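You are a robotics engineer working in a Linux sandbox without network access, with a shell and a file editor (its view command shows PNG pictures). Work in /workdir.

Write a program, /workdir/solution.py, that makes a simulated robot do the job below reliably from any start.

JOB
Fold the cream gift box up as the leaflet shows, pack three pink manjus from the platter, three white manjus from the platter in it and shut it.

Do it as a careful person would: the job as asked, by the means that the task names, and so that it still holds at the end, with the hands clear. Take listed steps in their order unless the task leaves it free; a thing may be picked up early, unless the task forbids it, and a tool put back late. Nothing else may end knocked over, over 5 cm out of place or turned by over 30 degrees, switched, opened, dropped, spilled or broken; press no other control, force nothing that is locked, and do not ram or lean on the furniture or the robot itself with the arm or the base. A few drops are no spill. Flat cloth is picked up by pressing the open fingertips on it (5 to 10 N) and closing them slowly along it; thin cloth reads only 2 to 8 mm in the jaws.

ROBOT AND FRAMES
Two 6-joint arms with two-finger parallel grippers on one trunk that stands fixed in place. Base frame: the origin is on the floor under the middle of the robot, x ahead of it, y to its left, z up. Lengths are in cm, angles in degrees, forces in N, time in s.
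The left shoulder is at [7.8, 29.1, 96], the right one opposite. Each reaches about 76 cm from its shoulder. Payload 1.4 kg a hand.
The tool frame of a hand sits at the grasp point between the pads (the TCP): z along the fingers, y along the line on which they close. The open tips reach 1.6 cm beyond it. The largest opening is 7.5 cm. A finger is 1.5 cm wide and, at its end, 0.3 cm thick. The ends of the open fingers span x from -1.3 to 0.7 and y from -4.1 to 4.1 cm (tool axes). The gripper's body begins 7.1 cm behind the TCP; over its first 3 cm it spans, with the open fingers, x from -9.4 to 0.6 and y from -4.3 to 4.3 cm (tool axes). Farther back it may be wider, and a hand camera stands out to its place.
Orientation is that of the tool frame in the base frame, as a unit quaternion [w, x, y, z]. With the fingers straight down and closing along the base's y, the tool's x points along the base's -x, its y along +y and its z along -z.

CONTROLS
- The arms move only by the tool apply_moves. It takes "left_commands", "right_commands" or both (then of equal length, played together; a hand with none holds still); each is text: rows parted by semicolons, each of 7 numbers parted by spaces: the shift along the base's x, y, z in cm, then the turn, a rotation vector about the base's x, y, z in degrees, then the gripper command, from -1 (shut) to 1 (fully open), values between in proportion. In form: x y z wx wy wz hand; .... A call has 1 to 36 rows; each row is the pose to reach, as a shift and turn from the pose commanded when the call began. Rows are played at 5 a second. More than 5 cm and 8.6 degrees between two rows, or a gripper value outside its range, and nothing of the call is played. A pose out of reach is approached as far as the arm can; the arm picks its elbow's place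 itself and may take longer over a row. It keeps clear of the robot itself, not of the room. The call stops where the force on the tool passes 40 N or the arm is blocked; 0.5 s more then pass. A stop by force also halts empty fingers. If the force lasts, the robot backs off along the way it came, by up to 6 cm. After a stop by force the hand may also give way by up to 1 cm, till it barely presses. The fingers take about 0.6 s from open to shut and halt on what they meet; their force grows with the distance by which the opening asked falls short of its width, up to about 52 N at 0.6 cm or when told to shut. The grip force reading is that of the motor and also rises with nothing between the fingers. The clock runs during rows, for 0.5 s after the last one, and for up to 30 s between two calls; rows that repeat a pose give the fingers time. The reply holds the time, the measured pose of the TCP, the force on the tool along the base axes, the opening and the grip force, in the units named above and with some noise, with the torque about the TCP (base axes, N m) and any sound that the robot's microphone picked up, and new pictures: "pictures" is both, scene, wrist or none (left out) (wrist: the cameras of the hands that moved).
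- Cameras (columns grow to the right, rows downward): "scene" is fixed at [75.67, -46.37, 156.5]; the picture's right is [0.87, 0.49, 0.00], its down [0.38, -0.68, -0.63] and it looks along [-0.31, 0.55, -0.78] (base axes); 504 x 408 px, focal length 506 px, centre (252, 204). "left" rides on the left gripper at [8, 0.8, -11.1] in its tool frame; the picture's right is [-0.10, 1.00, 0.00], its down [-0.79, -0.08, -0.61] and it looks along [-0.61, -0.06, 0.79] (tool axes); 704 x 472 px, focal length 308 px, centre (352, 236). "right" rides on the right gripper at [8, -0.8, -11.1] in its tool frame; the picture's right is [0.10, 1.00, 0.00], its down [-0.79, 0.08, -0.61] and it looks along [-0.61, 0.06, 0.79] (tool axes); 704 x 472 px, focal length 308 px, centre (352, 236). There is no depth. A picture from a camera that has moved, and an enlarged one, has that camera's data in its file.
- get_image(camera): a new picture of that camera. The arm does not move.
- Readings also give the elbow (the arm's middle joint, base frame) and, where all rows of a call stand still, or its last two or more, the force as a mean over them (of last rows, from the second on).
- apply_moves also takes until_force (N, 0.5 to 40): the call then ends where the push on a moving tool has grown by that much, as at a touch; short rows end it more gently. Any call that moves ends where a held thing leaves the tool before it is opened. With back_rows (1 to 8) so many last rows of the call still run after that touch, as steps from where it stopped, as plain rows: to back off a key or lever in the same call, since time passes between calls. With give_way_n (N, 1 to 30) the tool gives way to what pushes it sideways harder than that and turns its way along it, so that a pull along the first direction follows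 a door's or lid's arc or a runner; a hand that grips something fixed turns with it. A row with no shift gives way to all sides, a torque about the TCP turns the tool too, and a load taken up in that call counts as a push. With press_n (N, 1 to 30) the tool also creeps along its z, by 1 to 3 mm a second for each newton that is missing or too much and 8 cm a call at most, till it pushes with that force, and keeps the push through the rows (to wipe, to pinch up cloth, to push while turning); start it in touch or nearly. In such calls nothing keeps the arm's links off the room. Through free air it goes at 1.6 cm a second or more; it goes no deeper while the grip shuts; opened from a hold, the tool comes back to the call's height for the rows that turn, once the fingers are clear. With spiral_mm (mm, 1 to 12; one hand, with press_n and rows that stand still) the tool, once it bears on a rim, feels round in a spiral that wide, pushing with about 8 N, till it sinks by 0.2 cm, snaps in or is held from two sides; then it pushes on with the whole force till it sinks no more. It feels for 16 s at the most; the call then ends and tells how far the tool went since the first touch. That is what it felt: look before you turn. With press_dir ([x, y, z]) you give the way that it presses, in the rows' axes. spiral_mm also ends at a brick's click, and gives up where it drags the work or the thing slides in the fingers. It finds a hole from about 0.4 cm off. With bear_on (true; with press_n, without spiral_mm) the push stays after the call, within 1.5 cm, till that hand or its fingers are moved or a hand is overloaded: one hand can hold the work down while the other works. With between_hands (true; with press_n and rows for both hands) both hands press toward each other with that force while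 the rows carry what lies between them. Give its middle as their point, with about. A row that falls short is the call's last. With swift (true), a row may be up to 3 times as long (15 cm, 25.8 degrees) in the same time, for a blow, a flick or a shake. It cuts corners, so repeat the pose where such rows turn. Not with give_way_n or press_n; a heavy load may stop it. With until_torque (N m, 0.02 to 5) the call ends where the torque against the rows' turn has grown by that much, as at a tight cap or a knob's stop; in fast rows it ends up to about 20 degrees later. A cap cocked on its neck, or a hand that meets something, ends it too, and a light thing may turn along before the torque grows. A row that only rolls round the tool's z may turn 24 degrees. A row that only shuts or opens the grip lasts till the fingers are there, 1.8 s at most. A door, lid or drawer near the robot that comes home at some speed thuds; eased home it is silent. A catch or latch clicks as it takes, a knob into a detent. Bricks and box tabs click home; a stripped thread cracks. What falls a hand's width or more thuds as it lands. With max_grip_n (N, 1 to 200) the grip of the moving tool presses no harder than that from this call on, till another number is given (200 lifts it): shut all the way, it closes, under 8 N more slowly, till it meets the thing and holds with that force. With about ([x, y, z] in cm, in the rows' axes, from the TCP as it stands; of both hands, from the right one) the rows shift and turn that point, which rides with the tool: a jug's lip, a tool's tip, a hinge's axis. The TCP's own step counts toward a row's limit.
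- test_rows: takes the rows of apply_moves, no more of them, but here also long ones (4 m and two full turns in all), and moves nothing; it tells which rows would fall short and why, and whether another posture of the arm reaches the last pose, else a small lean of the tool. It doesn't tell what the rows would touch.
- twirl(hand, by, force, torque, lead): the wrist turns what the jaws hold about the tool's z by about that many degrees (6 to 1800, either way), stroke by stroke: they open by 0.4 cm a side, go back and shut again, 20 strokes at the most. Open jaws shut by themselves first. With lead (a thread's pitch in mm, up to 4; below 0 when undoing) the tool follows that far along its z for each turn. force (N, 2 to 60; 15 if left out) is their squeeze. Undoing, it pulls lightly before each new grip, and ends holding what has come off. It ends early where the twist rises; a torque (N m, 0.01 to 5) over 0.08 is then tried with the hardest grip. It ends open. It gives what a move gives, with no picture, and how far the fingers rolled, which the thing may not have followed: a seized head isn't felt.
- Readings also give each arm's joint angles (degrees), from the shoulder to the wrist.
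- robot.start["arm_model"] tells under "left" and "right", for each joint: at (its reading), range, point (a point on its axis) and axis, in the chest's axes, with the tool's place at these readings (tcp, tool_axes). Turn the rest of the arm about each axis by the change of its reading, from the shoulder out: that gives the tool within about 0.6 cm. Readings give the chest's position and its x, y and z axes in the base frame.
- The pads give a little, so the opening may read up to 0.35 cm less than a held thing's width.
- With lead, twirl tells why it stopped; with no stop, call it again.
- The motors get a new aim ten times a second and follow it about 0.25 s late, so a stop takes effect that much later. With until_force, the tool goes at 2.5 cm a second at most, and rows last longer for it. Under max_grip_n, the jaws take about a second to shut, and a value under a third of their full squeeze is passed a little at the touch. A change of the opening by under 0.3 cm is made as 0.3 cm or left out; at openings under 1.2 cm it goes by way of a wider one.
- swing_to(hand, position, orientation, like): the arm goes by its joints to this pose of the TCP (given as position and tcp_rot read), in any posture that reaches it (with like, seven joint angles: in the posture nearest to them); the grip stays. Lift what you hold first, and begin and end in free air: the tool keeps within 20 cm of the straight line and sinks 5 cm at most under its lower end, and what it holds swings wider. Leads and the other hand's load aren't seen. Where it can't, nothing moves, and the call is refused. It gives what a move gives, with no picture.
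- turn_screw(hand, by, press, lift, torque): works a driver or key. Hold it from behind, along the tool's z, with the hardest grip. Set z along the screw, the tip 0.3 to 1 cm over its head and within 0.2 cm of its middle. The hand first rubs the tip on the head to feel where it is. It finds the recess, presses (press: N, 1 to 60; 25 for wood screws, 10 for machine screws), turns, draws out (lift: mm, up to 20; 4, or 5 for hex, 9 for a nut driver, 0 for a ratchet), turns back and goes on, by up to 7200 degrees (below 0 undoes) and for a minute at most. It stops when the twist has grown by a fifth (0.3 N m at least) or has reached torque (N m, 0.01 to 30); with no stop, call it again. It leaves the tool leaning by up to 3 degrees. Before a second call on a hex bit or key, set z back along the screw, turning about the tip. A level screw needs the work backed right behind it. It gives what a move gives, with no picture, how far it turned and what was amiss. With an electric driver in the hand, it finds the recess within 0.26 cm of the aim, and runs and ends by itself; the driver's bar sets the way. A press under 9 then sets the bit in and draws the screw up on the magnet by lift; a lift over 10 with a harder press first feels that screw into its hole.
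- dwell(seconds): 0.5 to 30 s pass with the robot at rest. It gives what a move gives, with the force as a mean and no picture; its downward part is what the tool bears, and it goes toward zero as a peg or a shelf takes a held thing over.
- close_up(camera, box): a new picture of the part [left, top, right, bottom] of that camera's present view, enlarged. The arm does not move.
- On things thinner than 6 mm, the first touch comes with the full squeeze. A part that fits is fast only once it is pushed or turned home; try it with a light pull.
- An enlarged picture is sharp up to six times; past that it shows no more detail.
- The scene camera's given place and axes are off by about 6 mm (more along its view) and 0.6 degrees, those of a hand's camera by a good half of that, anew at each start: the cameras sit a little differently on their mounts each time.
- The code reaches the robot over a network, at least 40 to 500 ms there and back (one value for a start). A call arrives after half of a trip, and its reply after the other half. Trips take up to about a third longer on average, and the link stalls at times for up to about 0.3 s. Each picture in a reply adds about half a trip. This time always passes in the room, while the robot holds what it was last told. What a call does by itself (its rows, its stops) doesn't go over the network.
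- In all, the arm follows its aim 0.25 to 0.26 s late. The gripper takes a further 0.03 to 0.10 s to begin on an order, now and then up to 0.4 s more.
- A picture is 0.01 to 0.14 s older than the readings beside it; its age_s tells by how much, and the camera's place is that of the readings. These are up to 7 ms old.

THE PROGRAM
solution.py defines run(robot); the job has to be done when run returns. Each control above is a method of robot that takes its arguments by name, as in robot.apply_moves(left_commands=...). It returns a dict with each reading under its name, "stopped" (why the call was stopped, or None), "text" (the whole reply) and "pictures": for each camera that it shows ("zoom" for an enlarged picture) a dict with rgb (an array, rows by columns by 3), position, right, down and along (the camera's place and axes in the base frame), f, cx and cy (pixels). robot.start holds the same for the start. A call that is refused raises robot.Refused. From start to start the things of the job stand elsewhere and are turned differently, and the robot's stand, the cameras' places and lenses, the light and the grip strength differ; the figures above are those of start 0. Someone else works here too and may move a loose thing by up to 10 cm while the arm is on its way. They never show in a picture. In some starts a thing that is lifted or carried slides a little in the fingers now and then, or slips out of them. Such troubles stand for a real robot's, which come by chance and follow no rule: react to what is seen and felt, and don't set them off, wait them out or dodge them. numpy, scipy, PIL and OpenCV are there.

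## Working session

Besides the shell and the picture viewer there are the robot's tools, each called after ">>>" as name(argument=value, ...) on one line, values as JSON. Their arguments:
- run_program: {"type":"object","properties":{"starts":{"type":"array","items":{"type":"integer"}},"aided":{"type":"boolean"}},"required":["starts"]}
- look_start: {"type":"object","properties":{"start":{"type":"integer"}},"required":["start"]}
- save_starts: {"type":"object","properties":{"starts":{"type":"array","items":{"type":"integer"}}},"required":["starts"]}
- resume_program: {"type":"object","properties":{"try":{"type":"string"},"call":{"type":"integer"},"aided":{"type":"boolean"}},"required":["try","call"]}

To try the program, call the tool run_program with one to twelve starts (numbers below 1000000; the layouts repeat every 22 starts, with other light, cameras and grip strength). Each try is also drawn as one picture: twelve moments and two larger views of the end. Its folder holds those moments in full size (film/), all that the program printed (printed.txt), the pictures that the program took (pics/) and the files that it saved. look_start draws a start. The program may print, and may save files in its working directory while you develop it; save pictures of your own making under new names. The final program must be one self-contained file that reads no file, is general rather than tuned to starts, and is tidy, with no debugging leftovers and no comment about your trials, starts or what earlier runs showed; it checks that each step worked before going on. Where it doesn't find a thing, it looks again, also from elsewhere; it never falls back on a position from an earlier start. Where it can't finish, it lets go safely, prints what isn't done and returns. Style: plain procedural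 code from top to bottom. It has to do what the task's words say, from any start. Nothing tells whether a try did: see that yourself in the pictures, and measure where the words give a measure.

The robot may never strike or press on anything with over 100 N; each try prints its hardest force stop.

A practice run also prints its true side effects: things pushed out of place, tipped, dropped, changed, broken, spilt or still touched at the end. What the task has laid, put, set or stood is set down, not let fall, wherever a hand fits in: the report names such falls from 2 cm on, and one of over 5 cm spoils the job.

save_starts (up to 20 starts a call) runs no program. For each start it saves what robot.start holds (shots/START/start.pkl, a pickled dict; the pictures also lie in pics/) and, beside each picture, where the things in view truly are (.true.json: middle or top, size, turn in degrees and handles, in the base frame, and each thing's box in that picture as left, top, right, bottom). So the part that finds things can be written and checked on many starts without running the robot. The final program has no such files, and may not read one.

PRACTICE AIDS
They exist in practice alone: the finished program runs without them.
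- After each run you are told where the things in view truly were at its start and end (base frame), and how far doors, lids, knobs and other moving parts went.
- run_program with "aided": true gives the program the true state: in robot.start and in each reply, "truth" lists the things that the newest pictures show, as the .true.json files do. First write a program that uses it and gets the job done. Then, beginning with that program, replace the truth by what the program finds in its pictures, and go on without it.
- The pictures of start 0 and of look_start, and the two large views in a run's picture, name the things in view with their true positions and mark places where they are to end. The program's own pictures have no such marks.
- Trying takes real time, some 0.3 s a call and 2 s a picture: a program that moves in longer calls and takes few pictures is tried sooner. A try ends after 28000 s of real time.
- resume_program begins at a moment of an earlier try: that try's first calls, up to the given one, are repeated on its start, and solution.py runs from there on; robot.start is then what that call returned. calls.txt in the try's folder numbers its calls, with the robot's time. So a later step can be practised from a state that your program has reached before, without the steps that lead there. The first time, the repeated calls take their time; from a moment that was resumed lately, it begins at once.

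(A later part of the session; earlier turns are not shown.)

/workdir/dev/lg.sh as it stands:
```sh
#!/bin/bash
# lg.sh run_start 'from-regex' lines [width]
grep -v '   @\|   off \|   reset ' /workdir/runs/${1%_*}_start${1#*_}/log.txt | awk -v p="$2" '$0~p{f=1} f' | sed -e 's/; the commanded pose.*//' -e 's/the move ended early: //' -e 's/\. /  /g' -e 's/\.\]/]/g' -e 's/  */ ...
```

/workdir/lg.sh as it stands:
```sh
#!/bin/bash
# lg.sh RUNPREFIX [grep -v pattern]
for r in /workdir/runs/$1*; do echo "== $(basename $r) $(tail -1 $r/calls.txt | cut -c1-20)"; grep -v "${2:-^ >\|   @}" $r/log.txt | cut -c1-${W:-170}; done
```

```bash
cd /workdir; cat src/4_see.py
```

```text
# ---------------------------------------------------------------- pictures

def project(view, points):
    d = (points - view['eye']) @ view['axes']
    return view['f'] * d[..., :2] / np.maximum(d[..., 2:], 1) + view['centre']


def given(picture):
    """The camera's axes and place as the robot tells them."""
    axes = np.c_[picture['right'], picture['down'], picture['along']]
    return Rotation.from_matrix(axes).as_matrix(), np.array(picture['position'], float)


def view_of(picture, axes, eye):
    """A picture with its camera, the tones of its red and blue, and a mask of what the robot leaves free."""
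    rgb = picture['rgb']
    tone = cv2.GaussianBlur(np.log(rgb[..., ::2] + np.float32(20)), (0, 0), 0.8)
    return dict(rgb=rgb, tone=tone, free=np.ones(rgb.shape[:2], np.uint8), axes=axes, eye=eye,
                size=np.array(rgb.shape[1::-1]), f=picture['f'], centre=np.array([picture['cx'], picture['cy']]) - 0.5)


def scale_at(view, point):
    """Pixels to a cm."""
    return view['f'] / np.maximum((point - view['eye']) @ view['axes'][:, 2], 1)


def scene_view(points=None, margin=3.0):
    """A new view of the scene camera, enlarged round the points if there are any."""
    if points is None:
        picture = call('get_image', camera='scene')['pictures']['scene']
    else:
        size, pixels = S['scene']['size'], project(S['scene'], points)
        low, high = np.clip([pixels.min(0), pixels.max(0)], 0, size)
        half = size * np.clip(np.max(((high - low) / 2 + margin * scale_at(S['scene'], points[0])) / size), 0.14, 0.5)
        middle = np.clip((low + high) / 2, half, size - half)
        picture = call('close_up', camera='scene', box=[int(v) for v in (*(middle - half), *(middle + half))])['pictures']['zoom']
    return masked(view_of(picture, S['scene']['axes'], S['scene']['eye']))


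def masked(view):
    """Leave out of a view what the crossbar and the arms may hide."""
    free = np.ones_like(view['free'])
    corners = project(view, BAR[0] + (BAR[1] + 0.7) * list(product((-1, 1), repeat=3)))
    cv2.fillConvexPoly(free, cv2.convexHull(corners.astype(np.int32)), 0)
    for h in HANDS:
        shoulder, elbow = true_chain(h, joints(h))[2][1:3]
        centres = np.r_[balls(h, joints(h), S['reply'][h + '_finger_gap']), np.linspace(shoulder, elbow, 6)]
        for centre, radius in zip(centres, np.r_[RADII, [4.5] * 6]):
            if (centre - view['eye']) @ view['axes'][:, 2] > 10:
                x, y = project(view, centre)
                cv2.circle(free, (int(x), int(y)), int((1.1 * radius + 0.7) * scale_at(view, centre)), 0, -1)
    return dict(view, free=free)


def sample(view, layer, points):
    """A layer of the view at the pixels that show the points; zero outside the picture."""
    pixels = project(view, points).astype(np.float32)
    return cv2.remap(view[layer], pixels.reshape(-1, pixels.shape[-2], 2), None, cv2.INTER_NEAREST).astype(float)


def hand_view(h):
    """A new view of a hand's camera, without its dark fingers."""
    picture = call('get_image', camera=h)['pictures'][h]
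    view = view_of(picture, *camera_pose(h, joints(h)))
    dark = cv2.morphologyEx((view['rgb'].max(2) < 95).astype(np.uint8), cv2.MORPH_OPEN, np.ones((9, 9)))
    return dict(view, free=1 - cv2.dilate(dark, np.ones((7, 7))), picture=picture, joints=joints(h))


# ---------------------------------------------------------------- matching outlines

def edge_maps(view, reach):
    """For eight directions: how much more of an edge runs within reach of each pixel than round about."""
    gx, gy = (cv2.Sobel(view['tone'], -1, *order) / 8 for order in ((1, 0), (0, 1)))
    disc = cv2.getStructuringElement(cv2.MORPH_ELLIPSE, (2 * int(0.7 * reach) + 1,) * 2)
    maps = []
    for c, s in turn(np.outer(np.arange(8) * 22.5, UP))[:, :2, 0].tolist():
        clear = np.maximum(((c * gx + s * gy) ** 2 - 4 * (c * gy - s * gx) ** 2).sum(-1), 0)
        clear = cv2.GaussianBlur(clear / (clear + 0.03 ** 2) * view['free'], (0, 0), 0.8)
        near = cv2.GaussianBlur(cv2.dilate(clear, disc), (0, 0), 0.5 * reach)
        maps.append((near - 0.15 - 0.7 * cv2.blur(near, (int(20 + 6 * reach),) * 2)) * view['free'])
    return np.pad(maps, ((0, 0), (1, 1), (1, 1)))


def support(view, maps, points, steps, shifts=np.zeros((1, 3))):
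    """The length of an outline, in cm, that the picture bears out less what it denies, for each shift of it."""
    run = project(view, points + steps) - project(view, points)
    direction = np.round(np.arctan2(run[:, 0], -run[:, 1]) * 8 / np.pi).astype(int) % 8
    pixels = np.clip(project(view, points + shifts[:, None]) + 1.5, 0, np.array(maps.shape[:0:-1]) - 1).astype(int)
    return maps[direction, pixels[..., 1], pixels[..., 0]] @ (np.hypot(*run.T) / scale_at(view, points))


def grid(span, step):
    marks = step * np.arange(-round(span / step), round(span / step) + 1)
    return np.array([(x, y, 0) for x in marks for y in marks])


def locate(view, outline, place, span, swing, step):
    """The place and axes, within span and swing of those given, at which an outline fits the picture best."""
    maps, shifts, found = edge_maps(view, max(1.5, step * scale_at(view, place[0]))), grid(span, step), []
    for yaw in 4 * step * np.arange(-round(swing / 4 / step), round(swing / 4 / step) + 1):
        axes = turn(yaw * UP) @ place[1]
        scores = support(view, maps, *outline((place[0], axes)), shifts)
        found.append((scores.max(), (place[0] + shifts[scores.argmax()], axes)))
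    return max(found, key=lambda o: o[0])[1]


def refine(view, drawn, spread, ranges):
    """Fit unknowns to the nearest edges; returns them, and the share of the outline in sight that fits.

    drawn(x) gives pixels on the outline, pixels a step further along it, whether the picture has to darken
    to the right of it, and whether it is in sight."""
    x = np.zeros(len(spread))
    for reach in ranges:
        pixels, ahead, darkens, shown = drawn(x)
        shown = shown & np.all((pixels > 2) & (pixels < view['size'] - 3), 1)
        shown[shown] = view['free'][tuple(pixels[shown].astype(int).T[::-1])]
        if shown.sum() < 8:
            return x, 0.0
        pixels, run = pixels[shown], (ahead - pixels)[shown]
        normal, offsets = unit(run[:, ::-1] * [-1, 1] + 1e-9), np.arange(-reach - 1, reach + 1.1, 0.5)
        line = (pixels[:, None] + offsets[:, None] * normal[:, None]).astype(np.float32)
        tone = cv2.remap(view['tone'], line, None, cv2.INTER_LINEAR, borderMode=cv2.BORDER_REPLICATE)
        fall = tone[:, :-2] - tone[:, 2:]
        slope = np.where(darkens[shown, None], fall @ [0.4, 1.0], np.hypot(fall[..., 0], fall[..., 1]))
        slope = slope * cv2.remap(view['free'], line, None, cv2.INTER_NEAREST)[:, 1:-1]
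        before, here, after = slope[:, :-2], slope[:, 1:-1], slope[:, 2:]
        peaks = here * (here > before) * (here >= after) * (here > 0.025)
        rank = peaks / (peaks + 0.1) * np.exp(-0.5 * (offsets[2:-2] / reach) ** 2)
        pick = np.arange(len(pixels)), rank.argmax(1)
        error = offsets[2:-2][pick[1]] + 0.25 * (after - before)[pick] / np.maximum(2 * here - before - after, 1e-6)[pick]
        error = np.where(rank[pick] > 0, error, 99)
        J = np.stack([dot(drawn(x + 0.02 * d)[0][shown] - pixels, normal) / 0.02 for d in np.diag(spread)], 1)
        noise, change = max(0.5, reach / 4), np.zeros(len(x))
        for _ in range(6):
            weight = rank[pick] / (1 + ((error - J @ change) / noise) ** 2) / (3 * noise) ** 2
            change = np.linalg.solve(J.T @ (weight[:, None] * J) + np.eye(len(x)), J.T @ (weight * error) - x / spread)
        x = x + change * spread
    return x, np.mean(np.abs(error - J @ change) < 1.2)


def shifted(place, x):
    return place[0] + [x[0], x[1], 0], turn(x[2] * UP) @ place[1]


def along_outline(corners, step=0.6):
    """Points spread along a polygon's sides, and the steps between them, anticlockwise."""
    corners = np.array(corners, float)
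    if cv2.contourArea(corners.astype(np.float32), oriented=True) < 0:
        corners = corners[::-1]
    for a, b in zip(corners, np.roll(corners, -1, 0)):
        count = int(round(np.linalg.norm(b - a) / step))
        for i in range(count):
            yield np.r_[a + (b - a) * (i + 0.5) / count, 0], np.r_[(b - a) / count, 0]


# ---------------------------------------------------------------- seeing the box

@lru_cache(maxsize=None)
def card():
    """The blank as a raster of panel numbers, and points on the outline of both faces of each panel."""
    y, x = np.mgrid[-20:33:0.05, -17:17:0.05]
    sheet, rows = np.full(x.shape, 255, np.uint8), []
    for i, (*_, corners) in enumerate(PANELS.values()):
        cv2.fillPoly(sheet, [np.round((np.array(corners) + [17, 20]) * 20).astype(np.int32)], i)
    outlines = [(i, 1, v[3]) for i, v in enumerate(PANELS.values())] + [(0, -1, SLOT), (0, -1, mirror(SLOT))]
    for (i, sense, corners), face in product(outlines, (1, -1)):
        for point, step in along_outline(corners):
            outward = sense * unit(cross(step, UP))
            beyond = panel_at(sheet, point + 0.08 * outward)
            crease = max(i, beyond) if beyond != 255 and sense > 0 else 0
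            rows.append((i, face, point + 0.15 * (1 + face) * UP, face * sense * step, outward, crease))
    return (sheet, *map(np.array, zip(*rows)))


def panel_at(sheet, points):
    cells = np.clip((points[..., :2] + [17.025, 20.025]) * 20, 0, np.array(sheet.shape[::-1]) - 1).astype(int)
    return sheet[cells[..., 1], cells[..., 0]]


def box_edges(view, box, angles, without=()):
    """Points and steps on the card's edges; which of them border on a dark cut face, and which are in sight."""
    sheet, owner, face, flat, steps, outward, crease = card()
    R, t = map(np.array, zip(*panel_poses(angles).values()))
    eye = apply(R.swapaxes(1, 2), (view['eye'] - box[0]) @ box[1] - t)
    points, sight = apply(R[owner], flat) + t[owner], unit(eye[owner] - flat)
    there = np.array([name not in without for name in PANELS])
    bent = np.array([abs(angles.get(name, 0)) > 35 and name not in without for name in PANELS])
    facing, cut = sight[:, 2] * face > 0, (0.3 * dot(sight, outward) * scale_at(view, box[0]) > 1.0) & (crease == 0)
    shown = there[owner] & np.where(crease > 0, facing & (face < 0) & bent[crease], facing | cut)
    for i in np.flatnonzero(there & ((t[:, 2] != 0) | (R[:, 2, 2] < 1))):
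        local = (points[shown] - t[i]) @ R[i]
        f = (0.15 - local[:, 2:]) / (eye[i, 2] - local[:, 2:] + 1e-9)
        hit = panel_at(sheet, local + f * (eye[i] - local)) == i
        shown[shown] = ~(hit & (f[:, 0] > 0.003) & (f[:, 0] < 1) & (owner[shown] != i))
    lying = (points[:, 2] < 0.5) & (crease == 0) & (owner > 0)
    return box[0] + points @ box[1].T, apply((box[1] @ R)[owner], steps), cut | lying, shown


def box_outline(view, box, angles, without=()):
    """The edges in sight, each counted once."""
    points, steps, _, shown = box_edges(view, box, angles, without)
    return points[shown], steps[shown]


def draw(view, points, steps, darkens, shown):
    return project(view, points), project(view, points + steps), darkens, shown


def family(names):
    """The panels named and all that hang on them."""
    found = set(names)
    for name, (parent, *_) in PANELS.items():
        if parent in found:
            found.add(name)
    return found


def bent(angles, name, value):
    """The angles with one crease changed; the two creases of the wall top count as one."""
    return {**angles, **(strip_at(angles.get('fw', 0), value) if name == 'wt' else {name: value})}


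def find_creases(view, maps, box, angles, names, trust):
    """Try the whole swing of each crease named, from the base outward, keeping the likeliest few."""
    best, names = [(0.0, angles)], [name for name in PANELS if name in names and name != 'iw']
    for i, name in enumerate(names):
        step, last = (1.5 if name in ('fw', 'bw', 'l') else 3), (186 if name == 'wt' else 150 if name[-1] == 'e' else 120)
        values, found = np.arange(-15 if name[-1] == 'e' else -3, last, step), []
        expected = angles.get(name, 0) + (name == 'wt') * angles.get('iw', 0)
        doubts = trust * np.interp(np.abs(values - expected), [3, 12, 40, 180], [0, 0.5, 1, 1.3])
        for doubt, so_far in best:
            trials = [bent(so_far, name, value) for value in values]
            scores = np.array([support(view, maps, *box_outline(view, box, trial, family(names[i + 1:])))[0] for trial in trials])
            scores = np.r_[-999, scores - doubts - doubt, -999]
            peaks = np.flatnonzero((scores[1:-1] > scores[:-2]) & (scores[1:-1] >= scores[2:]))
            found += [(scores[k + 1], doubt + doubts[k], trials[k]) for k in peaks]
        best = [o[1:] for o in sorted(found, key=lambda o: -o[0])[:3]]
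    return best[0][1]


def fit_box(view, box, angles, loose):
    """The box's place and the angles of the loose creases, fitted closely, and how well they fit."""
    def state(x):
        return shifted(box, x), {**angles, **{name: angles.get(name, 0) + v for name, v in zip(loose, x[3:])}}

    spread = np.r_[0.5, 0.5, 2, [4.0] * len(loose)]
    x, fit = refine(view, lambda x: draw(view, *box_edges(view, *state(x))), spread, (5, 3, 2, 2))
    return (*state(x), fit)


def read_box(view, box, creases):
    """What a view shows of the box, when the given creases have been worked on."""
    angles, moved = S['angle'], family(creases)
    box = locate(view, lambda place: box_outline(view, place, angles, moved), box, 2.5, 7, 0.25)
    maps = edge_maps(view, 0.2 * scale_at(view, box[0]))
    angles = find_creases(view, maps, box, angles, creases, 1.0)
    loose = [name for name in PANELS if name in creases or abs(angles.get(name, 0)) > 3 and name not in S['fixed']]
    for name in loose:
        angles = find_creases(view, maps, box, angles, [name], 1.0 if name in creases else 4.0)
    best = fit_box(view, box, angles, loose)
    for name, other in product(creases, (S['angle'], {})):
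        rival = {**best[1], **{k: other.get(k, 0) for k in ([name, 'iw'] if name == 'wt' else [name])}}
        if name != 'iw' and max(abs(rival[k] - best[1].get(k, 0)) for k in rival) > 15:
            best = max(best, fit_box(view, box, rival, loose), key=lambda o: o[2] + 0.02 * (o is best))
    return best


def corners_of(box, angles=None):
    """All corners of the card, were the box at the given place."""
    poses = panel_poses(S['angle'] if angles is None else angles)
    corners = np.concatenate([np.c_[PANELS[k][3], np.zeros(len(PANELS[k][3]))] @ R.T + t for k, (R, t) in poses.items()])
    return box[0] + corners @ box[1].T


def glance(box, creases):
    """Read the box from a view that has room for it also with the given creases flat."""
    view = scene_view(np.r_[corners_of(box), corners_of(box, {**S['angle'], **dict.fromkeys(creases, 0)})])
    seen('look', view, creases, read_box(view, box, creases), box)  #D
< truncated lines 281-336 >
...------------------------------------------------------------ seeing the platter and the manjus
PLATTER = np.array([6.9, 10.9, 0.4])
MANJU = np.array([(1.9, -1.4), (2.1, -1.1), (2.24, -0.75), (2.3, -0.35), (2.28, 0), (2.17, 0.35), (1.95, 0.7),
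                  (1.6, 1.0), (1.15, 1.23), (0.6, 1.37), (0, 1.4)])


def in_box(point):
    x, y, z = (point - S['box'][0]) @ S['box'][1]
    return abs(x) < 10 and abs(y) < 7.5 and z < 5


def pinkness(rgb):
    return (rgb[..., 0] + rgb[..., 2] - 2 * rgb[..., 1]) / (rgb.sum(-1) + 30)


def platter_edges(view, place, grown=(0, 0)):
    """The platter's outline: its foot on the camera's side and its top on the others."""
    points, steps = map(np.array, zip(*along_outline(PLATTER[:2] * [(1, 1), (-1, 1), (-1, -1), (1, -1)])))
    points, steps = points * (1 + np.r_[grown, 0] / PLATTER) @ place[1].T, steps @ place[1].T
    far = dot(cross(steps, UP), view['eye'] - place[0] - points) < 0
    return place[0] + points + np.outer(far, 2 * PLATTER[2] * UP), -steps


def find_platter(view, place, span, swing, settled=False):
    """Find the platter round a place. Where its edge may be mistaken, a settled place yields only to a clear shift."""
    known, place = place[0], locate(view, lambda place: platter_edges(view, place), place, span, swing, 0.5)
    every = np.ones(len(platter_edges(view, place)[0]), bool)
    x, fit = refine(view, lambda x: draw(view, *platter_edges(view, shifted(place, x), x[3:]), every, every),
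                    np.array([0.5, 0.5, 2, 0.3, 0.3]), (8, 5, 3, 2))
    centre, axes = shifted(place, x)
    if fit > 0.5 and (not settled or np.linalg.norm(centre - known) > 2):
        S['things']['platter'] = centre + PLATTER[2] * UP, axes, PLATTER + np.r_[x[3:], 0]
    return fit > 0.5


def manju_edges(view, centre):
    """The outline of a manju as the camera sees it."""
    axes = frame(centre - view['eye'], view['axes'][:, 0])
    around = turn(np.outer(np.arange(0, 360, 9), UP))[..., 0] @ axes.T
    level = np.hypot(around[:, 0], around[:, 1]) + 1e-6
    radius, height = MANJU[np.argmax(np.c_[level, around[:, 2]] @ MANJU.T, 1)].T
    return centre + around * [1, 1, 0] * (radius / level)[:, None] + np.outer(height, UP), 0.35 * cross(around, axes[:, 2])


def resting(view, point):
    """Where on the line of sight through a point a manju's middle is when it lies on what is there."""
    def at(height):
        return point + (view['eye'] - point) * (TABLE + height + 1.4 - point[2]) / (view['eye'] - point)[2]

    centre, axes, half = S['things']['platter']
    if np.all(np.abs((at(0.8) - centre) @ axes)[:2] < half[:2] + 0.5):
        return at(0.8)
    return at(0.3 if panel_at(card()[0], (at(0.3) - S['box'][0]) @ S['box'][1]) != 255 else 0)


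def find_manjus(view, centre, span, shaded=False):
    """The manjus that a view shows round a point, the clearest first. In a hand's shadow the outline alone counts."""
    maps, found = edge_maps(view, max(1.5, 0.2 * scale_at(view, centre))), []
    tile = min(span, 4)
    shifts = grid(tile, 0.2)
    middles = centre + grid(2 * tile * np.ceil((span - tile) / tile / 2), 2 * tile)
    scores = np.concatenate([support(view, maps, *manju_edges(view, middle), shifts) for middle in middles])
    places = (middles[:, None] + shifts).reshape(-1, 3)
    while scores.max() > 4.0:
        place, score = places[scores.argmax()], scores.max()
        scores = scores * (np.linalg.norm(places - place, axis=1) > 3)
        top = sample(view, 'rgb', place + 0.3 * UP + grid(0.9, 0.3))[0]
        colour, upper = np.median(top, 0), manju_edges(view, place)[0][:, 2] > place[2] - 0.9
        pink = pinkness(colour) > 0.035
        if shaded or colour[2] > (0.55 if pink else 0.7) * colour[0] > 55 and top[:, 1].std() < 0.15 * colour[1]:
            x, fit = refine(view, lambda x: draw(view, *manju_edges(view, place + [*x, 0]), upper & False, upper),
                            np.array([0.5, 0.5]), (5, 3, 2))
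            found.append(dict(colour='pink' if pink else 'white', at=resting(view, place + [*x, 0])))
            found[-1].update(score=score, rgb=colour, fit=fit)  #D
    return found


def match_manjus(found):
    """Give each manju that isn't packed the nearest one seen of its colour."""
    taken = [m['at'] for m in S['manjus'] if m['packed'] or m['seen']]
    pairs = [(np.linalg.norm(m['at'] - f['at']), m, f) for m in S['manjus'] for f in found if m['colour'] == f['colour']]
    for _, manju, sighting in sorted(pairs, key=lambda o: o[0]):
        if not (manju['packed'] or manju['seen']) and all(np.linalg.norm(sighting['at'] - p) > 3.5 for p in taken):
            manju.update(at=sighting['at'], seen=True)
            taken.append(manju['at'])
    return all(m['packed'] or m['seen'] for m in S['manjus'])


def look_at_food():
    """Find the platter and the manjus that aren't packed: first on it, then in the box, then round about."""
    for manju in S['manjus']:
        manju['seen'] = False
    for span in (1, 13):
        centre, axes, _ = S['things']['platter']
        view = scene_view(centre + grid(10 + span, 10 + span), 0)
        if find_platter(view, (centre - PLATTER[2] * UP, axes), span + 1, 3 * span, beside_platter(S['box']) < 4):
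            break
    centre = S['things']['platter'][0] + 1.8 * UP
    found = find_manjus(view, centre, 12)
    seen_food(view, found)  #D
    if not match_manjus(found):
        around = sorted(centre + grid(20, 20), key=lambda p: np.linalg.norm(p - S['box'][0]))
        for centre in [W(0, 0, 1.7)] + [p for p in around if (p @ BEARING)[1] < S['back'] - 10]:
            view = scene_view(centre + grid(11, 11), 0)
            found = find_manjus(view, centre, 12)
            seen_food(view, found)  #D
            if match_manjus(found):
                break


def sight_manju(h, manju):
    """Where a manju is seen by the camera of the hand that stands over it, or else by the scene camera."""
    for camera in (lambda: hand_view(h), lambda: scene_view(manju['at'] + grid(8, 8), 0)):
        view = camera()
        view['free'][:] = 1
        found = find_manjus(view, manju['at'], 2.0, shaded=True)
        seen_food(view, found, h)  #D
        if found and found[0]['colour'] == manju['colour']:
            return found[0]['at']
    raise Trouble('the manju is not where it was')


# ---------------------------------------------------------------- finding the things and calibrating
FINGERTIPS = np.array([[0.58, -3.96, 1.58], [0.58, 3.96, 1.58]])
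STANCES = [(10, 0, 0, 0), (30, 20, 45, -4), (45, 0, 0, 3), (30, -20, -45, 0), (20, 10, -10, 5),
           (38, -10, 20, -3), (15, -15, 30, 2), (25, 15, -30, -2)]


def fit_camera(view, box, doubt=1.0, tries=1):
    """The view with its camera so placed that it shows the flat blank at the given place; and how well it fits."""
    def moved(x):
        return dict(view, axes=turn((first + x)[:3]) @ view['axes'], eye=view['eye'] + (first + x)[3:])

    edges, spread, found = box_edges(view, box, {}), np.repeat([doubt, doubt ** 0.5], 3), []
    ranges = [reach for reach in (45, 30, 30, 20, 20, 12, 12, 8, 5, 3, 2, 2) if reach < 12 * doubt]
    for attempt in range(tries):
        first = S['dice'].normal(size=6) * spread * 0.7 * (attempt > 0)
        x, fit = refine(view, lambda x: draw(moved(x), *edges), spread, ranges)
        found.append((moved(x), fit))
        if fit > 0.9:
            break
    return max(found, key=lambda o: o[1])


def over_blank(h, pitch, side, roll, shift):
    """A free pose from which the hand's camera looks at the blank."""
    options = []
    for back, across in product(range(-12, 29, 4), (-6, 0, 6)):
        target = W(shift + across, -2, 0) - back * radial(h, W(0, 0, 0))
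        R = tool(h, target, pitch, side, roll)
        sight, camera = R @ [-0.35, 0, 0.93], R @ [8, 0, -12.7]
        p = target + sight * (10 + camera[2]) / sight[2] - camera
        options.append((np.hypot(back, across) / 10, h, [way(p, R, 7.5)], ()))
    return [o['path'][0] for o in ranked(options, enough=3.0) if o['room'] > 2][:1]


def note_mount(h, picture):
    """Add to what is known of where the camera is meant to sit on the hand."""
    axes, eye = given(picture)
    T, O = chain(h, np.array(S['reply'][h + '_joint angles'])[JOINTS])[:2]
    S['mounts'][h].append(np.r_[rotvec(O.T @ axes), (eye - T) @ O])
    mean = np.mean(S['mounts'][h], 0)
    S['mount'][h] = turn(mean[:3]), mean[3:]


def views_of_blank(h):
    """Pictures of the flat blank from several postures, each with its camera's true place in the box frame."""
    views, (o, B) = [], S['box']
    for stance in STANCES:
        for w in over_blank(h, *stance) if len(views) < 5 else ():
            travel(h, w['p'], w['R'], 7.5)
            move(hold=1, **{h: way()})
            view = hand_view(h)
            note_mount(h, view.pop('picture'))
            view, fit = fit_camera(view, S['box'], 4.0, tries=12)
            D.setdefault('cal', []).append(dict(view, tone=0, box=(o, B), fit=fit))  #D
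            if fit > 0.8:
                views.append(dict(view, axes=B.T @ view['axes'], eye=(view['eye'] - o) @ B))
    park(h)
    return views


def fingertip_pixel(red, guess):
    x0, y0 = int(guess[0]) - 25, int(guess[1]) - 25
    patch = cv2.GaussianBlur(red.astype(np.float32), (0, 0), 0.7)[y0:y0 + 60, x0:x0 + 50]
    low, high = np.percentile(patch[45:], 15), np.median(patch[:8])
    dark = np.clip((high - patch) / (high - low), 0, 1)
    labels = cv2.connectedComponents(cv2.morphologyEx((dark > 0.5).astype(np.uint8), cv2.MORPH_OPEN, np.ones((3, 3))))[1]
    ys, xs = np.nonzero(labels == np.bincount(labels[-1], labels[-1] > 0).argmax())
    top = ys.min()
    column = xs[ys <= top + 2].mean()
    profile = map_coordinates(dark, [np.arange(top - 3, top + 3), np.full(6, column)], order=1)
    return np.array([x0 + column, y0 + top + 2.5 - np.clip(profile / max(profile[-1], 0.1), 0, 1).sum()])


def calibrate(views):
    """Fit both arms' errors and the blank's place to the hands' views; returns the place and the typical misfit."""
    def tips(h, cal):
        R, t = S['mount'][h]
        return project(dict(views[h][0], axes=turn(cal[21:24]) @ R, eye=t + cal[24:27]), FINGERTIPS)

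    def unknowns(x):
        return shifted(S['box'], x[:3]), dict(zip(HANDS, CAL_MEAN + x[3:].reshape(2, -1) * CAL_SPREAD))

    def errors(x):
        (o, B), cal = unknowns(x)
        found = [x]
        for h in HANDS:
            found.append((tips(h, cal[h]) - fingers[h]).ravel() / 0.5)
            for view in views[h]:
                axes, eye = camera_pose(h, view['joints'], cal[h])
                found.append(rotvec(axes @ (B @ view['axes']).T) / 0.15)
                found.append((eye + 22 * axes[:, 2] - o - B @ (view['eye'] + 22 * view['axes'][:, 2])) / 0.05)
        return np.concatenate(found)

    reds = {h: np.max([view['rgb'][..., 0] for view in views[h]], 0) for h in HANDS}
    fingers = {h: np.array([fingertip_pixel(reds[h], guess) for guess in tips(h, CAL_MEAN)]) for h in HANDS}
    fit = least_squares(errors, np.zeros(3 + 2 * len(CAL_MEAN)), loss='soft_l1', f_scale=2.5, max_nfev=20)
    box, S['cal'] = unknowns(fit.x)
    return box, np.sqrt(np.mean(fit.fun[len(fit.x):] ** 2))


def find_blank(aside):
    """The flat blank's place by the scene camera, and an enlarged view of it."""
    park(*HANDS, aside=aside)
    view = scene_view()
    box = locate(view, lambda place: [v[::3] for v in box_outline(view, place, {})],
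                 (np.array([42.0, 10.0, TABLE]), BEARING), 28, 90, 0.7)
    view = scene_view(corners_of(box))
    box = read_box(view, box, ())[0]
    if fit_camera(view, box)[1] < 0.6:
        raise Trouble('the blank is not to be seen')
    return box, view


def find_food():
    """Find the platter, beginning at what is pink, and the manjus on it."""
    view, points = scene_view(), np.array([50, 0, TABLE + 2.5]) + grid(45, 0.7)
    rgb = sample(view, 'rgb', points)[0]
    pink = points[(pinkness(rgb) > 0.06) & (rgb[:, 2] > 0.95 * rgb[:, 1]) & (rgb[:, 0] > 120)]
    if not len(pink) or not find_platter(view, (np.median(pink, 0) - 2.5 * UP, BEARING), 12, 90):
        raise Trouble('the platter is not to be seen')
    centre = S['things']['platter'][0] + 1.8 * UP
    view = scene_view(centre + grid(11, 11), 0)
    found = find_manjus(view, centre, 12)
    seen_food(view, found)  #D
    S['manjus'] = []
    for colour in ('pink', 'white'):
        S['manjus'] += [dict(m, seen=True, packed=False) for m in found if m['colour'] == colour][:3]
    if len(S['manjus']) < 6:
        raise Trouble('the manjus are not all to be seen')


def find_bounds():
    """Note how far the box may go: back to the leaflet that leans behind the blank, and forward to the table's edge."""
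    u, v, _ = (corners_of(S['box']) @ BEARING).T
    S['back'] = v.max()
    axes = BEARING @ turn([-15, 0, 0])
    S['things']['leaflet'] = BEARING @ [u.mean(), v.max() + 1.5, TABLE] + 20 * axes[:, 1], axes, np.array([40, 20, 32.0])
    view, ahead = scene_view(), v.min() - np.arange(1, 20, 0.5)
    strips = np.array([[(x, y, TABLE) for x in u.mean() + np.arange(40)] for y in ahead]) @ BEARING.T
    change = np.abs(sample(view, 'tone', strips[2:]) - sample(view, 'tone', strips[:-2])).max(-1)
    edge = np.flatnonzero(np.median(change, 1) > 0.15)
    S['front'] = ahead[edge[0] + 1] if len(edge) else v.min()


def survey():
    """Find the things, and measure the errors of the arms and the cameras on the flat blank."""
    pictures = S['robot'].start['pictures']
    camera = view_of(pictures['scene'], *given(pictures['scene']))
    S['mounts'] = {h: [] for h in HANDS}
    for h in HANDS:
        note_mount(h, pictures[h])
    for attempt in range(4):
        S['scene'] = {key: camera[key] for key in ('axes', 'eye', 'size', 'f', 'centre')}
        try:
            S['box'] = find_blank(attempt % 2)[0]
            find_food()
            find_bounds()
            views = {h: views_of_blank(h) for h in HANDS}
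            (o, B), view = find_blank(attempt % 2)
            if np.abs(corners_of((o, B)) - corners_of(S['box'])).max() > 0.8 or min(map(len, views.values())) < 4:
                raise Trouble('the hands have too few good views of the blank')
            S['box'], misfit = calibrate(views)
            spin = S['box'][1] @ B.T
            view = dict(view, axes=spin @ view['axes'], eye=S['box'][0] + spin @ (view['eye'] - o))
            view, fit = fit_camera(view, S['box'])
            print('   calibrated', round(misfit, 2), round(fit, 2), np.round([v['fit'] for v in D['cal']], 2)); dump('cal', D.pop('cal'))  #D
            if misfit < 2 and fit > 0.6:
                S['scene'].update(axes=view['axes'], eye=view['eye'])
                find_food()
                find_bounds()
                look()  #D
                return
        except Trouble as trouble:
            print('Looking round: %s' % trouble)
            withdraw()
    raise Trouble('the things could not be found and measured')
```

```bash
cd /workdir; ls runs/091_start26 | head -30; ls runs/091_start26 | wc -l; dev/lg.sh 091_26 'pack' 70 170
```

```text
cal_41.pkl
calls.txt
f_359.pkl
f_362.pkl
f_378.pkl
f_381.pkl
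f_396.pkl
f_399.pkl
f_420.pkl
f_429.pkl
f_432.pkl
f_453.pkl
f_462.pkl
f_465.pkl
f_481.pkl
f_484.pkl
f_497.pkl
f_498.pkl
f_501.pkl
f_502.pkl
f_509.pkl
f_510.pkl
f_513.pkl
f_526.pkl
f_527.pkl
f_530.pkl
f_531.pkl
f_538.pkl
f_539.pkl
f_542.pkl
184
 > pack r c0.0 manjus1.6 p[20 -3 7] z[0 0] r c0.0 iw2.4 p[0 -3 7] z[0 0] 
 food 362 right [0.2] [7]
[367] down R [20.6 -2.5 2 ] e[-0.2 0 -0.1] F[1 -0 -0] g7.0 rbe=90 box[-0.6 0.1]1
[368] grip R [20.5 -2.7 1.6] e[-0.2 -0.1 -0.4] F[0 2 2] g4.4 box[-0.6 0.1]1
[373] set R [-0.2 -3.4 1.2] e[-0.3 -0.3 -0.2] F[0 -1 1] g4.4 ls=91 lbe=90 box[-0.6 0.1]1
 = [377] look u19.2 v31.9 -45 q0.77 e[ 0.1 -0.1] 1
 > pack l c0.4 manjus1.7 p[21 5 7] z[0.5 0.1] l c0.8 rs0.4 p[6 -3 7] z[0.3 -0.5] 
 food 381 left [0.3] [7]
[383] down L [20.9 5.1 1.1] e[-0.3 -0.4 -0.4] F[-2 -1 1] g7.0 bw=24 box[-0.7 0.1]1
[384] grip L [21.2 5.3 1.2] e[-0.1 -0.2 -0.3] F[-0 -0 2] g4.4 box[-0.7 0.1]1
[391] set L [6 -3.2 0.7] e[-0.4 -0.1 -0.4] F[-1 -0 1] g4.4 box[-0.7 0.1]1
 = [395] look u19.3 v31.9 -44 q0.77 e[ 0.1 -0.1] 0
 > pack l c0.3 rlw2.8 p[21 13 7] z[0.4 0.1] l c0.5 manjus0.9 p[0 3 7] z[0.4 -0.1] 
 food 399 left [0.3] [6]
[402] down L [21 13.2 1.4] e[-0.1 -0.3 -0.3] F[-5 -1 1] g7.0 box[-0.6 0.1]0
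[403] grip L [20.8 13.3 1.1] e[-0.2 -0.1 -0.6] F[-0 1 0] g4.4 box[-0.6 0.1]0
 = [405] confirm u19.3 v31.9 -44 q0.11 e[-5.2 0.9] 2 wt80/88 iw100/92
[409] set L [21.2 13.2 1.8] e[-0.3 -0.1 -0.3] F[-1 -1 -1] g4.4 box[-5.1 -2.9]2
Trying to pack a pink manju: the box has been moved
 = [417] look u18.1 v29.3 -40 q0.32 e[-2.5 1.9] -2 lbe86/90 llw95 lf68/63
 = [419] look u14.9 v28.8 -42 q0.76 e[ 0.1 -0.1] 0
 > move the box l c0.0 base2.9 p[10 3 7] z[0 0] 
[425] moved L [15.1 5.2 3 ] e[-0.5 -0.2 -0.4] F[-1 -2 0] g0.2 rs=89 box[4.1 2.9]-2
 = [428] look u19.4 v31.8 -44 q0.79 e[ 0.2 -0.1] 0
 > pack l c0.4 rlw2.8 p[21 13 7] z[0.4 0.1] l c0.6 manjus1.1 p[0 3 7] z[0.3 0.3] 
 food 432 left [0.2] [6]
[435] down L [21 13.5 1 ] e[-0.2 -0.1 -0.9] F[1 1 3] g7.0 box[-0.6 0.1]0
[436] grip L [21.1 13.8 1.1] e[-0.1 0.2 -0.8] F[0 -1 -0] g4.4 box[-0.6 0.1]0
 = [438] confirm u19.5 v32.0 -44 q0.12 e[-8.2 1 ] 3 wt80/88
[442] set L [20.9 13.3 1.1] e[-0.3 -0.3 -0.6] F[-4 -1 0] g4.4 rs=90 bw=23 l=-1 rbe=91 box[-7.3 -4.8]3
Trying to pack a pink manju: the box has been moved
 = [450] look u19.5 v28.2 -37 q0.20 e[-5.5 3.7] -4 bw64/23 rlw92/96
 = [452] look u12.8 v27.0 -42 q0.76 e[ 0.1 -0.1] 1
 > move the box l c0.0 base2.9 p[10 3 7] z[0 0] 
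[458] moved L [17.5 6.8 3.1] e[-0.2 -0.1 -0.3] F[-3 -0 -0] g0.2 rs=89 box[6.5 4.7]-2
 = [461] look u19.7 v31.9 -45 q0.78 e[ 0.1 -0.1] 1
 > pack l c0.8 rbe1.1 p[20 13 7] z[0.5 0.4] l c0.6 iw-0.0 p[-6 -3 7] z[0.6 -0.1] 
 food 465 left [0.4] [6]
[470] down L [20.3 13.3 1.6] e[0.1 -0.2 -0.1] F[-1 -1 2] g7.0 box[-0.7 0.1]1
[471] grip L [20.2 13.2 1.4] e[-0 -0.3 -0.3] F[0 0 1] g4.5 box[-0.7 0.1]1
[476] set L [-4.9 -3.1 1.5] e[0.6 -0.1 0.4] F[0 -1 3] g4.5 box[-0.7 0.1]1
 = [480] look u19.6 v31.9 -44 q0.79 e[ 0.2 -0.1] 0
 > pack r c0.1 manjus3.0 p[28 -3 7] z[0.1 0.2] r c0.1 rbe1.0 p[0 3 7] z[-0 0.2] 
 food 484 right [0.4] [6]
[487] down R [27.9 -3 1.4] e[-0.3 0 0 ] F[0 0 1] g7.0 llw=96 box[-0.6 0.1]0
[488] grip R [28 -3.2 1 ] e[-0.2 -0.2 -0.4] F[-1 1 1] g4.5 box[-0.6 0.1]0
 # 489 stopped in row 16 (right hand): the held thing left the tool
Trying to pack a white manju: what was held has left the fingers
 = [496] look u19.6 v31.9 -45 q0.78 e[ 0.2 -0.1] 1
 food 497 [0.4 0.5] [7 7]
 food 498 [0.4] [4]
 > pack l c0.3 rs1.1 p[14 -1 7] z[0.2 0.1] l c0.5 manjus1.5 p[-0 3 7] z[0.1 0.1] 
 food 501 left [] []
 food 502 left [] []
Trying to pack a white manju: the manju is not where it was
 = [508] look u19.6 v31.9 -45 q0.79 e[ 0.2 -0.1] 1
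 food 509 [0.4 0.5] [7 7]
 food 510 [0.4] [4]
 > pack r c0.6 manjus3.0 p[28 5 7] z[0.3 0.4] r c0.8 lbe2.1 p[0 3 7] z[0.1 0.4] 
 food 513 right [0.6] [6]
[515] down R [28.4 4.7 1.3] e[-0 -0.2 -0.1] F[-1 -1 1] g7.0 box[-0.6 0.1]1
[516] grip R [28.6 4.7 1.1] e[0.1 -0.2 -0.4] F[0 0 1] g4.5 box[-0.6 0.1]1
[521] set R [-0 3.3 0.6] e[-0.1 -0.2 -0.2] F[1 -2 1] g4.5 box[-0.6 0.1]1
 = [525] look u19.6 v31.9 -44 q0.79 e[ 0.2 -0.1] 0
 food 526 [0.5] [7]
 > pack l c0.1 rs2.0 p[14 -1 7] z[0.2 0 ] l c0.4 manjus0.7 p[-6 3 7] z[0 0] 
 food 530 left [] []
 food 531 left [] []
Trying to pack a white manju: the manju is not where it was
 = [537] look u19.6 v31.9 -45 q0.79 e[ 0.1 -0.1] 1
```

```bash
cd /workdir; dev/lg.sh 091_26 '537] look' 50 170; grep -n '   @' runs/091_start26/log.txt | tail -22 | tr '\n' ' '; ls runs/091_start26 | grep -v pkl; cat runs/091_start26/calls.txt | sed -n '486,492p' | cut -c1-400
```

```text
 = [537] look u19.6 v31.9 -45 q0.79 e[ 0.1 -0.1] 1
 food 538 [0.5] [7]
 > pack l c0.3 rs2.1 p[14 -0 7] z[0.2 0 ] l c0.9 manjus0.7 p[-6 3 7] z[0 0] 
 food 542 left [] []
 food 543 left [] []
Trying to pack a white manju: the manju is not where it was
 = [549] look u19.6 v31.9 -45 q0.79 e[ 0.2 -0.1] 1
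 food 550 [0.5] [7]
 > pack r c0.8 platter3.8 p[28 13 7] z[0.2 0.6] r c0.9 rbe0.4 p[6 3 7] z[0.6 0.3] 
 food 554 right [0.5] [5]
[559] down R [28.5 12.8 1.5] e[-0 -0 -0] F[-0 -0 0] g7.0 box[-0.6 0.1]1
[560] grip R [28.5 12.9 1.1] e[-0 0 -0.4] F[1 1 1] g4.4 box[-0.6 0.1]1
[566] set R [6.7 3.4 0.8] e[0.2 -0.3 -0.2] F[-0 0 0] g4.4 box[-0.6 0.1]1
 = [570] look u19.6 v31.9 -45 q0.79 e[ 0.2 -0.1] 1
 food 571 [] []
 > pack l c0.1 rs2.1 p[14 -0 7] z[0.2 0 ] l c0.4 manjus0.7 p[-6 3 7] z[0 0] 
 food 575 left [] []
 food 576 left [] []
Trying to pack a white manju: the manju is not where it was
 = [582] look u19.6 v31.9 -45 q0.78 e[ 0.2 -0.1] 1
 food 583 [] []
 > pack l c0.2 rs1.8 p[14 -1 7] z[0.2 -0 ] l c0.9 manjus0.7 p[-6 3 7] z[0 0] 
 food 587 left [] []
 food 588 left [] []
Trying to pack a white manju: the manju is not where it was
 = [594] look u19.6 v31.9 -45 q0.78 e[ 0.2 -0.1] 1
 food 595 [] []
 > pack l c0.2 rs1.8 p[14 -1 7] z[0.2 -0 ] l c0.6 manjus0.7 p[-6 3 7] z[0 0] 
 food 599 left [] []
 food 600 left [] []
Trying to pack a white manju: the manju is not where it was
 = [606] look u19.6 v31.9 -45 q0.78 e[ 0.2 -0.1] 1
 food 607 [] []
 > pack l c0.4 rs1.0 p[14 -1 7] z[0.2 0.1] l c0.9 manjus0.7 p[-6 3 7] z[0 0] 
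 food 611 left [] []
 food 612 left [] []
Trying to pack a white manju: the manju is not where it was
 = [618] look u19.6 v31.9 -45 q0.79 e[ 0.2 -0.1] 1
 food 619 [] []
 > pack l c0.2 rs2.0 p[14 -0 7] z[0.2 -0 ] l c1.4 manjus0.7 p[-6 3 7] z[0 0] 
 food 623 left [] []
 food 624 left [] []
Trying to pack a white manju: the manju is not where it was
 = [630] look u19.6 v31.9 -45 q0.78 e[ 0.2 -0.1] 1
 food 631 [] []
 > pack l c0.5 rs0.8 p[14 -1 7] z[0.2 -0.1] l c0.4 manjus0.7 p[-6 3 7] z[0 0] 
 food 635 left [] []
 food 636 left [] []
Trying to pack a white manju: the manju is not where it was
 = [642] look u19.6 v31.9 -45 q0.77 e[ 0.2 -0.1] 1
115:   @ 348 cpu 105 wall 1440 118:   @ 359 cpu 108 wall 1493 125:   @ 378 cpu 111 wall 1544 132:   @ 396 cpu 114 wall 1601 142:   @ 420 cpu 119 wall 1669 146:   @ 429 cpu 121 wall 1703 156:   @ 453 cpu 127 wall 1777 160:   @ 462 cpu 129 wall 1808 167:   @ 481 cpu 132 wall 1859 181:   @ 498 cpu 135 wall 1899 189:   @ 510 cpu 138 wall 1925 197:   @ 527 cpu 141 wall 1971 204:   @ 539 cpu 144 wall 1995 211:   @ 551 cpu 147 wall 2018 219:   @ 572 cpu 150 wall 2070 226:   @ 584 cpu 152 wall 2094 233:   @ 596 cpu 155 wall 2117 240:   @ 608 cpu 158 wall 2140 247:   @ 620 cpu 160 wall 2163 254:   @ 632 cpu 163 wall 2184 261:   @ 644 cpu 165 wall 2207 268:   @ 656 cpu 168 wall 2229 calls.txt
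film
film.png
log.txt
pics
printed.txt
solution.py
486 1297.5 s apply_moves
487 1299.0 s apply_moves
488 1303.0 s apply_moves
489 1307.0 s apply_moves
490 1308.5 s apply_moves
491 1309.3 s swing_to
492 1310.5 s apply_moves
```

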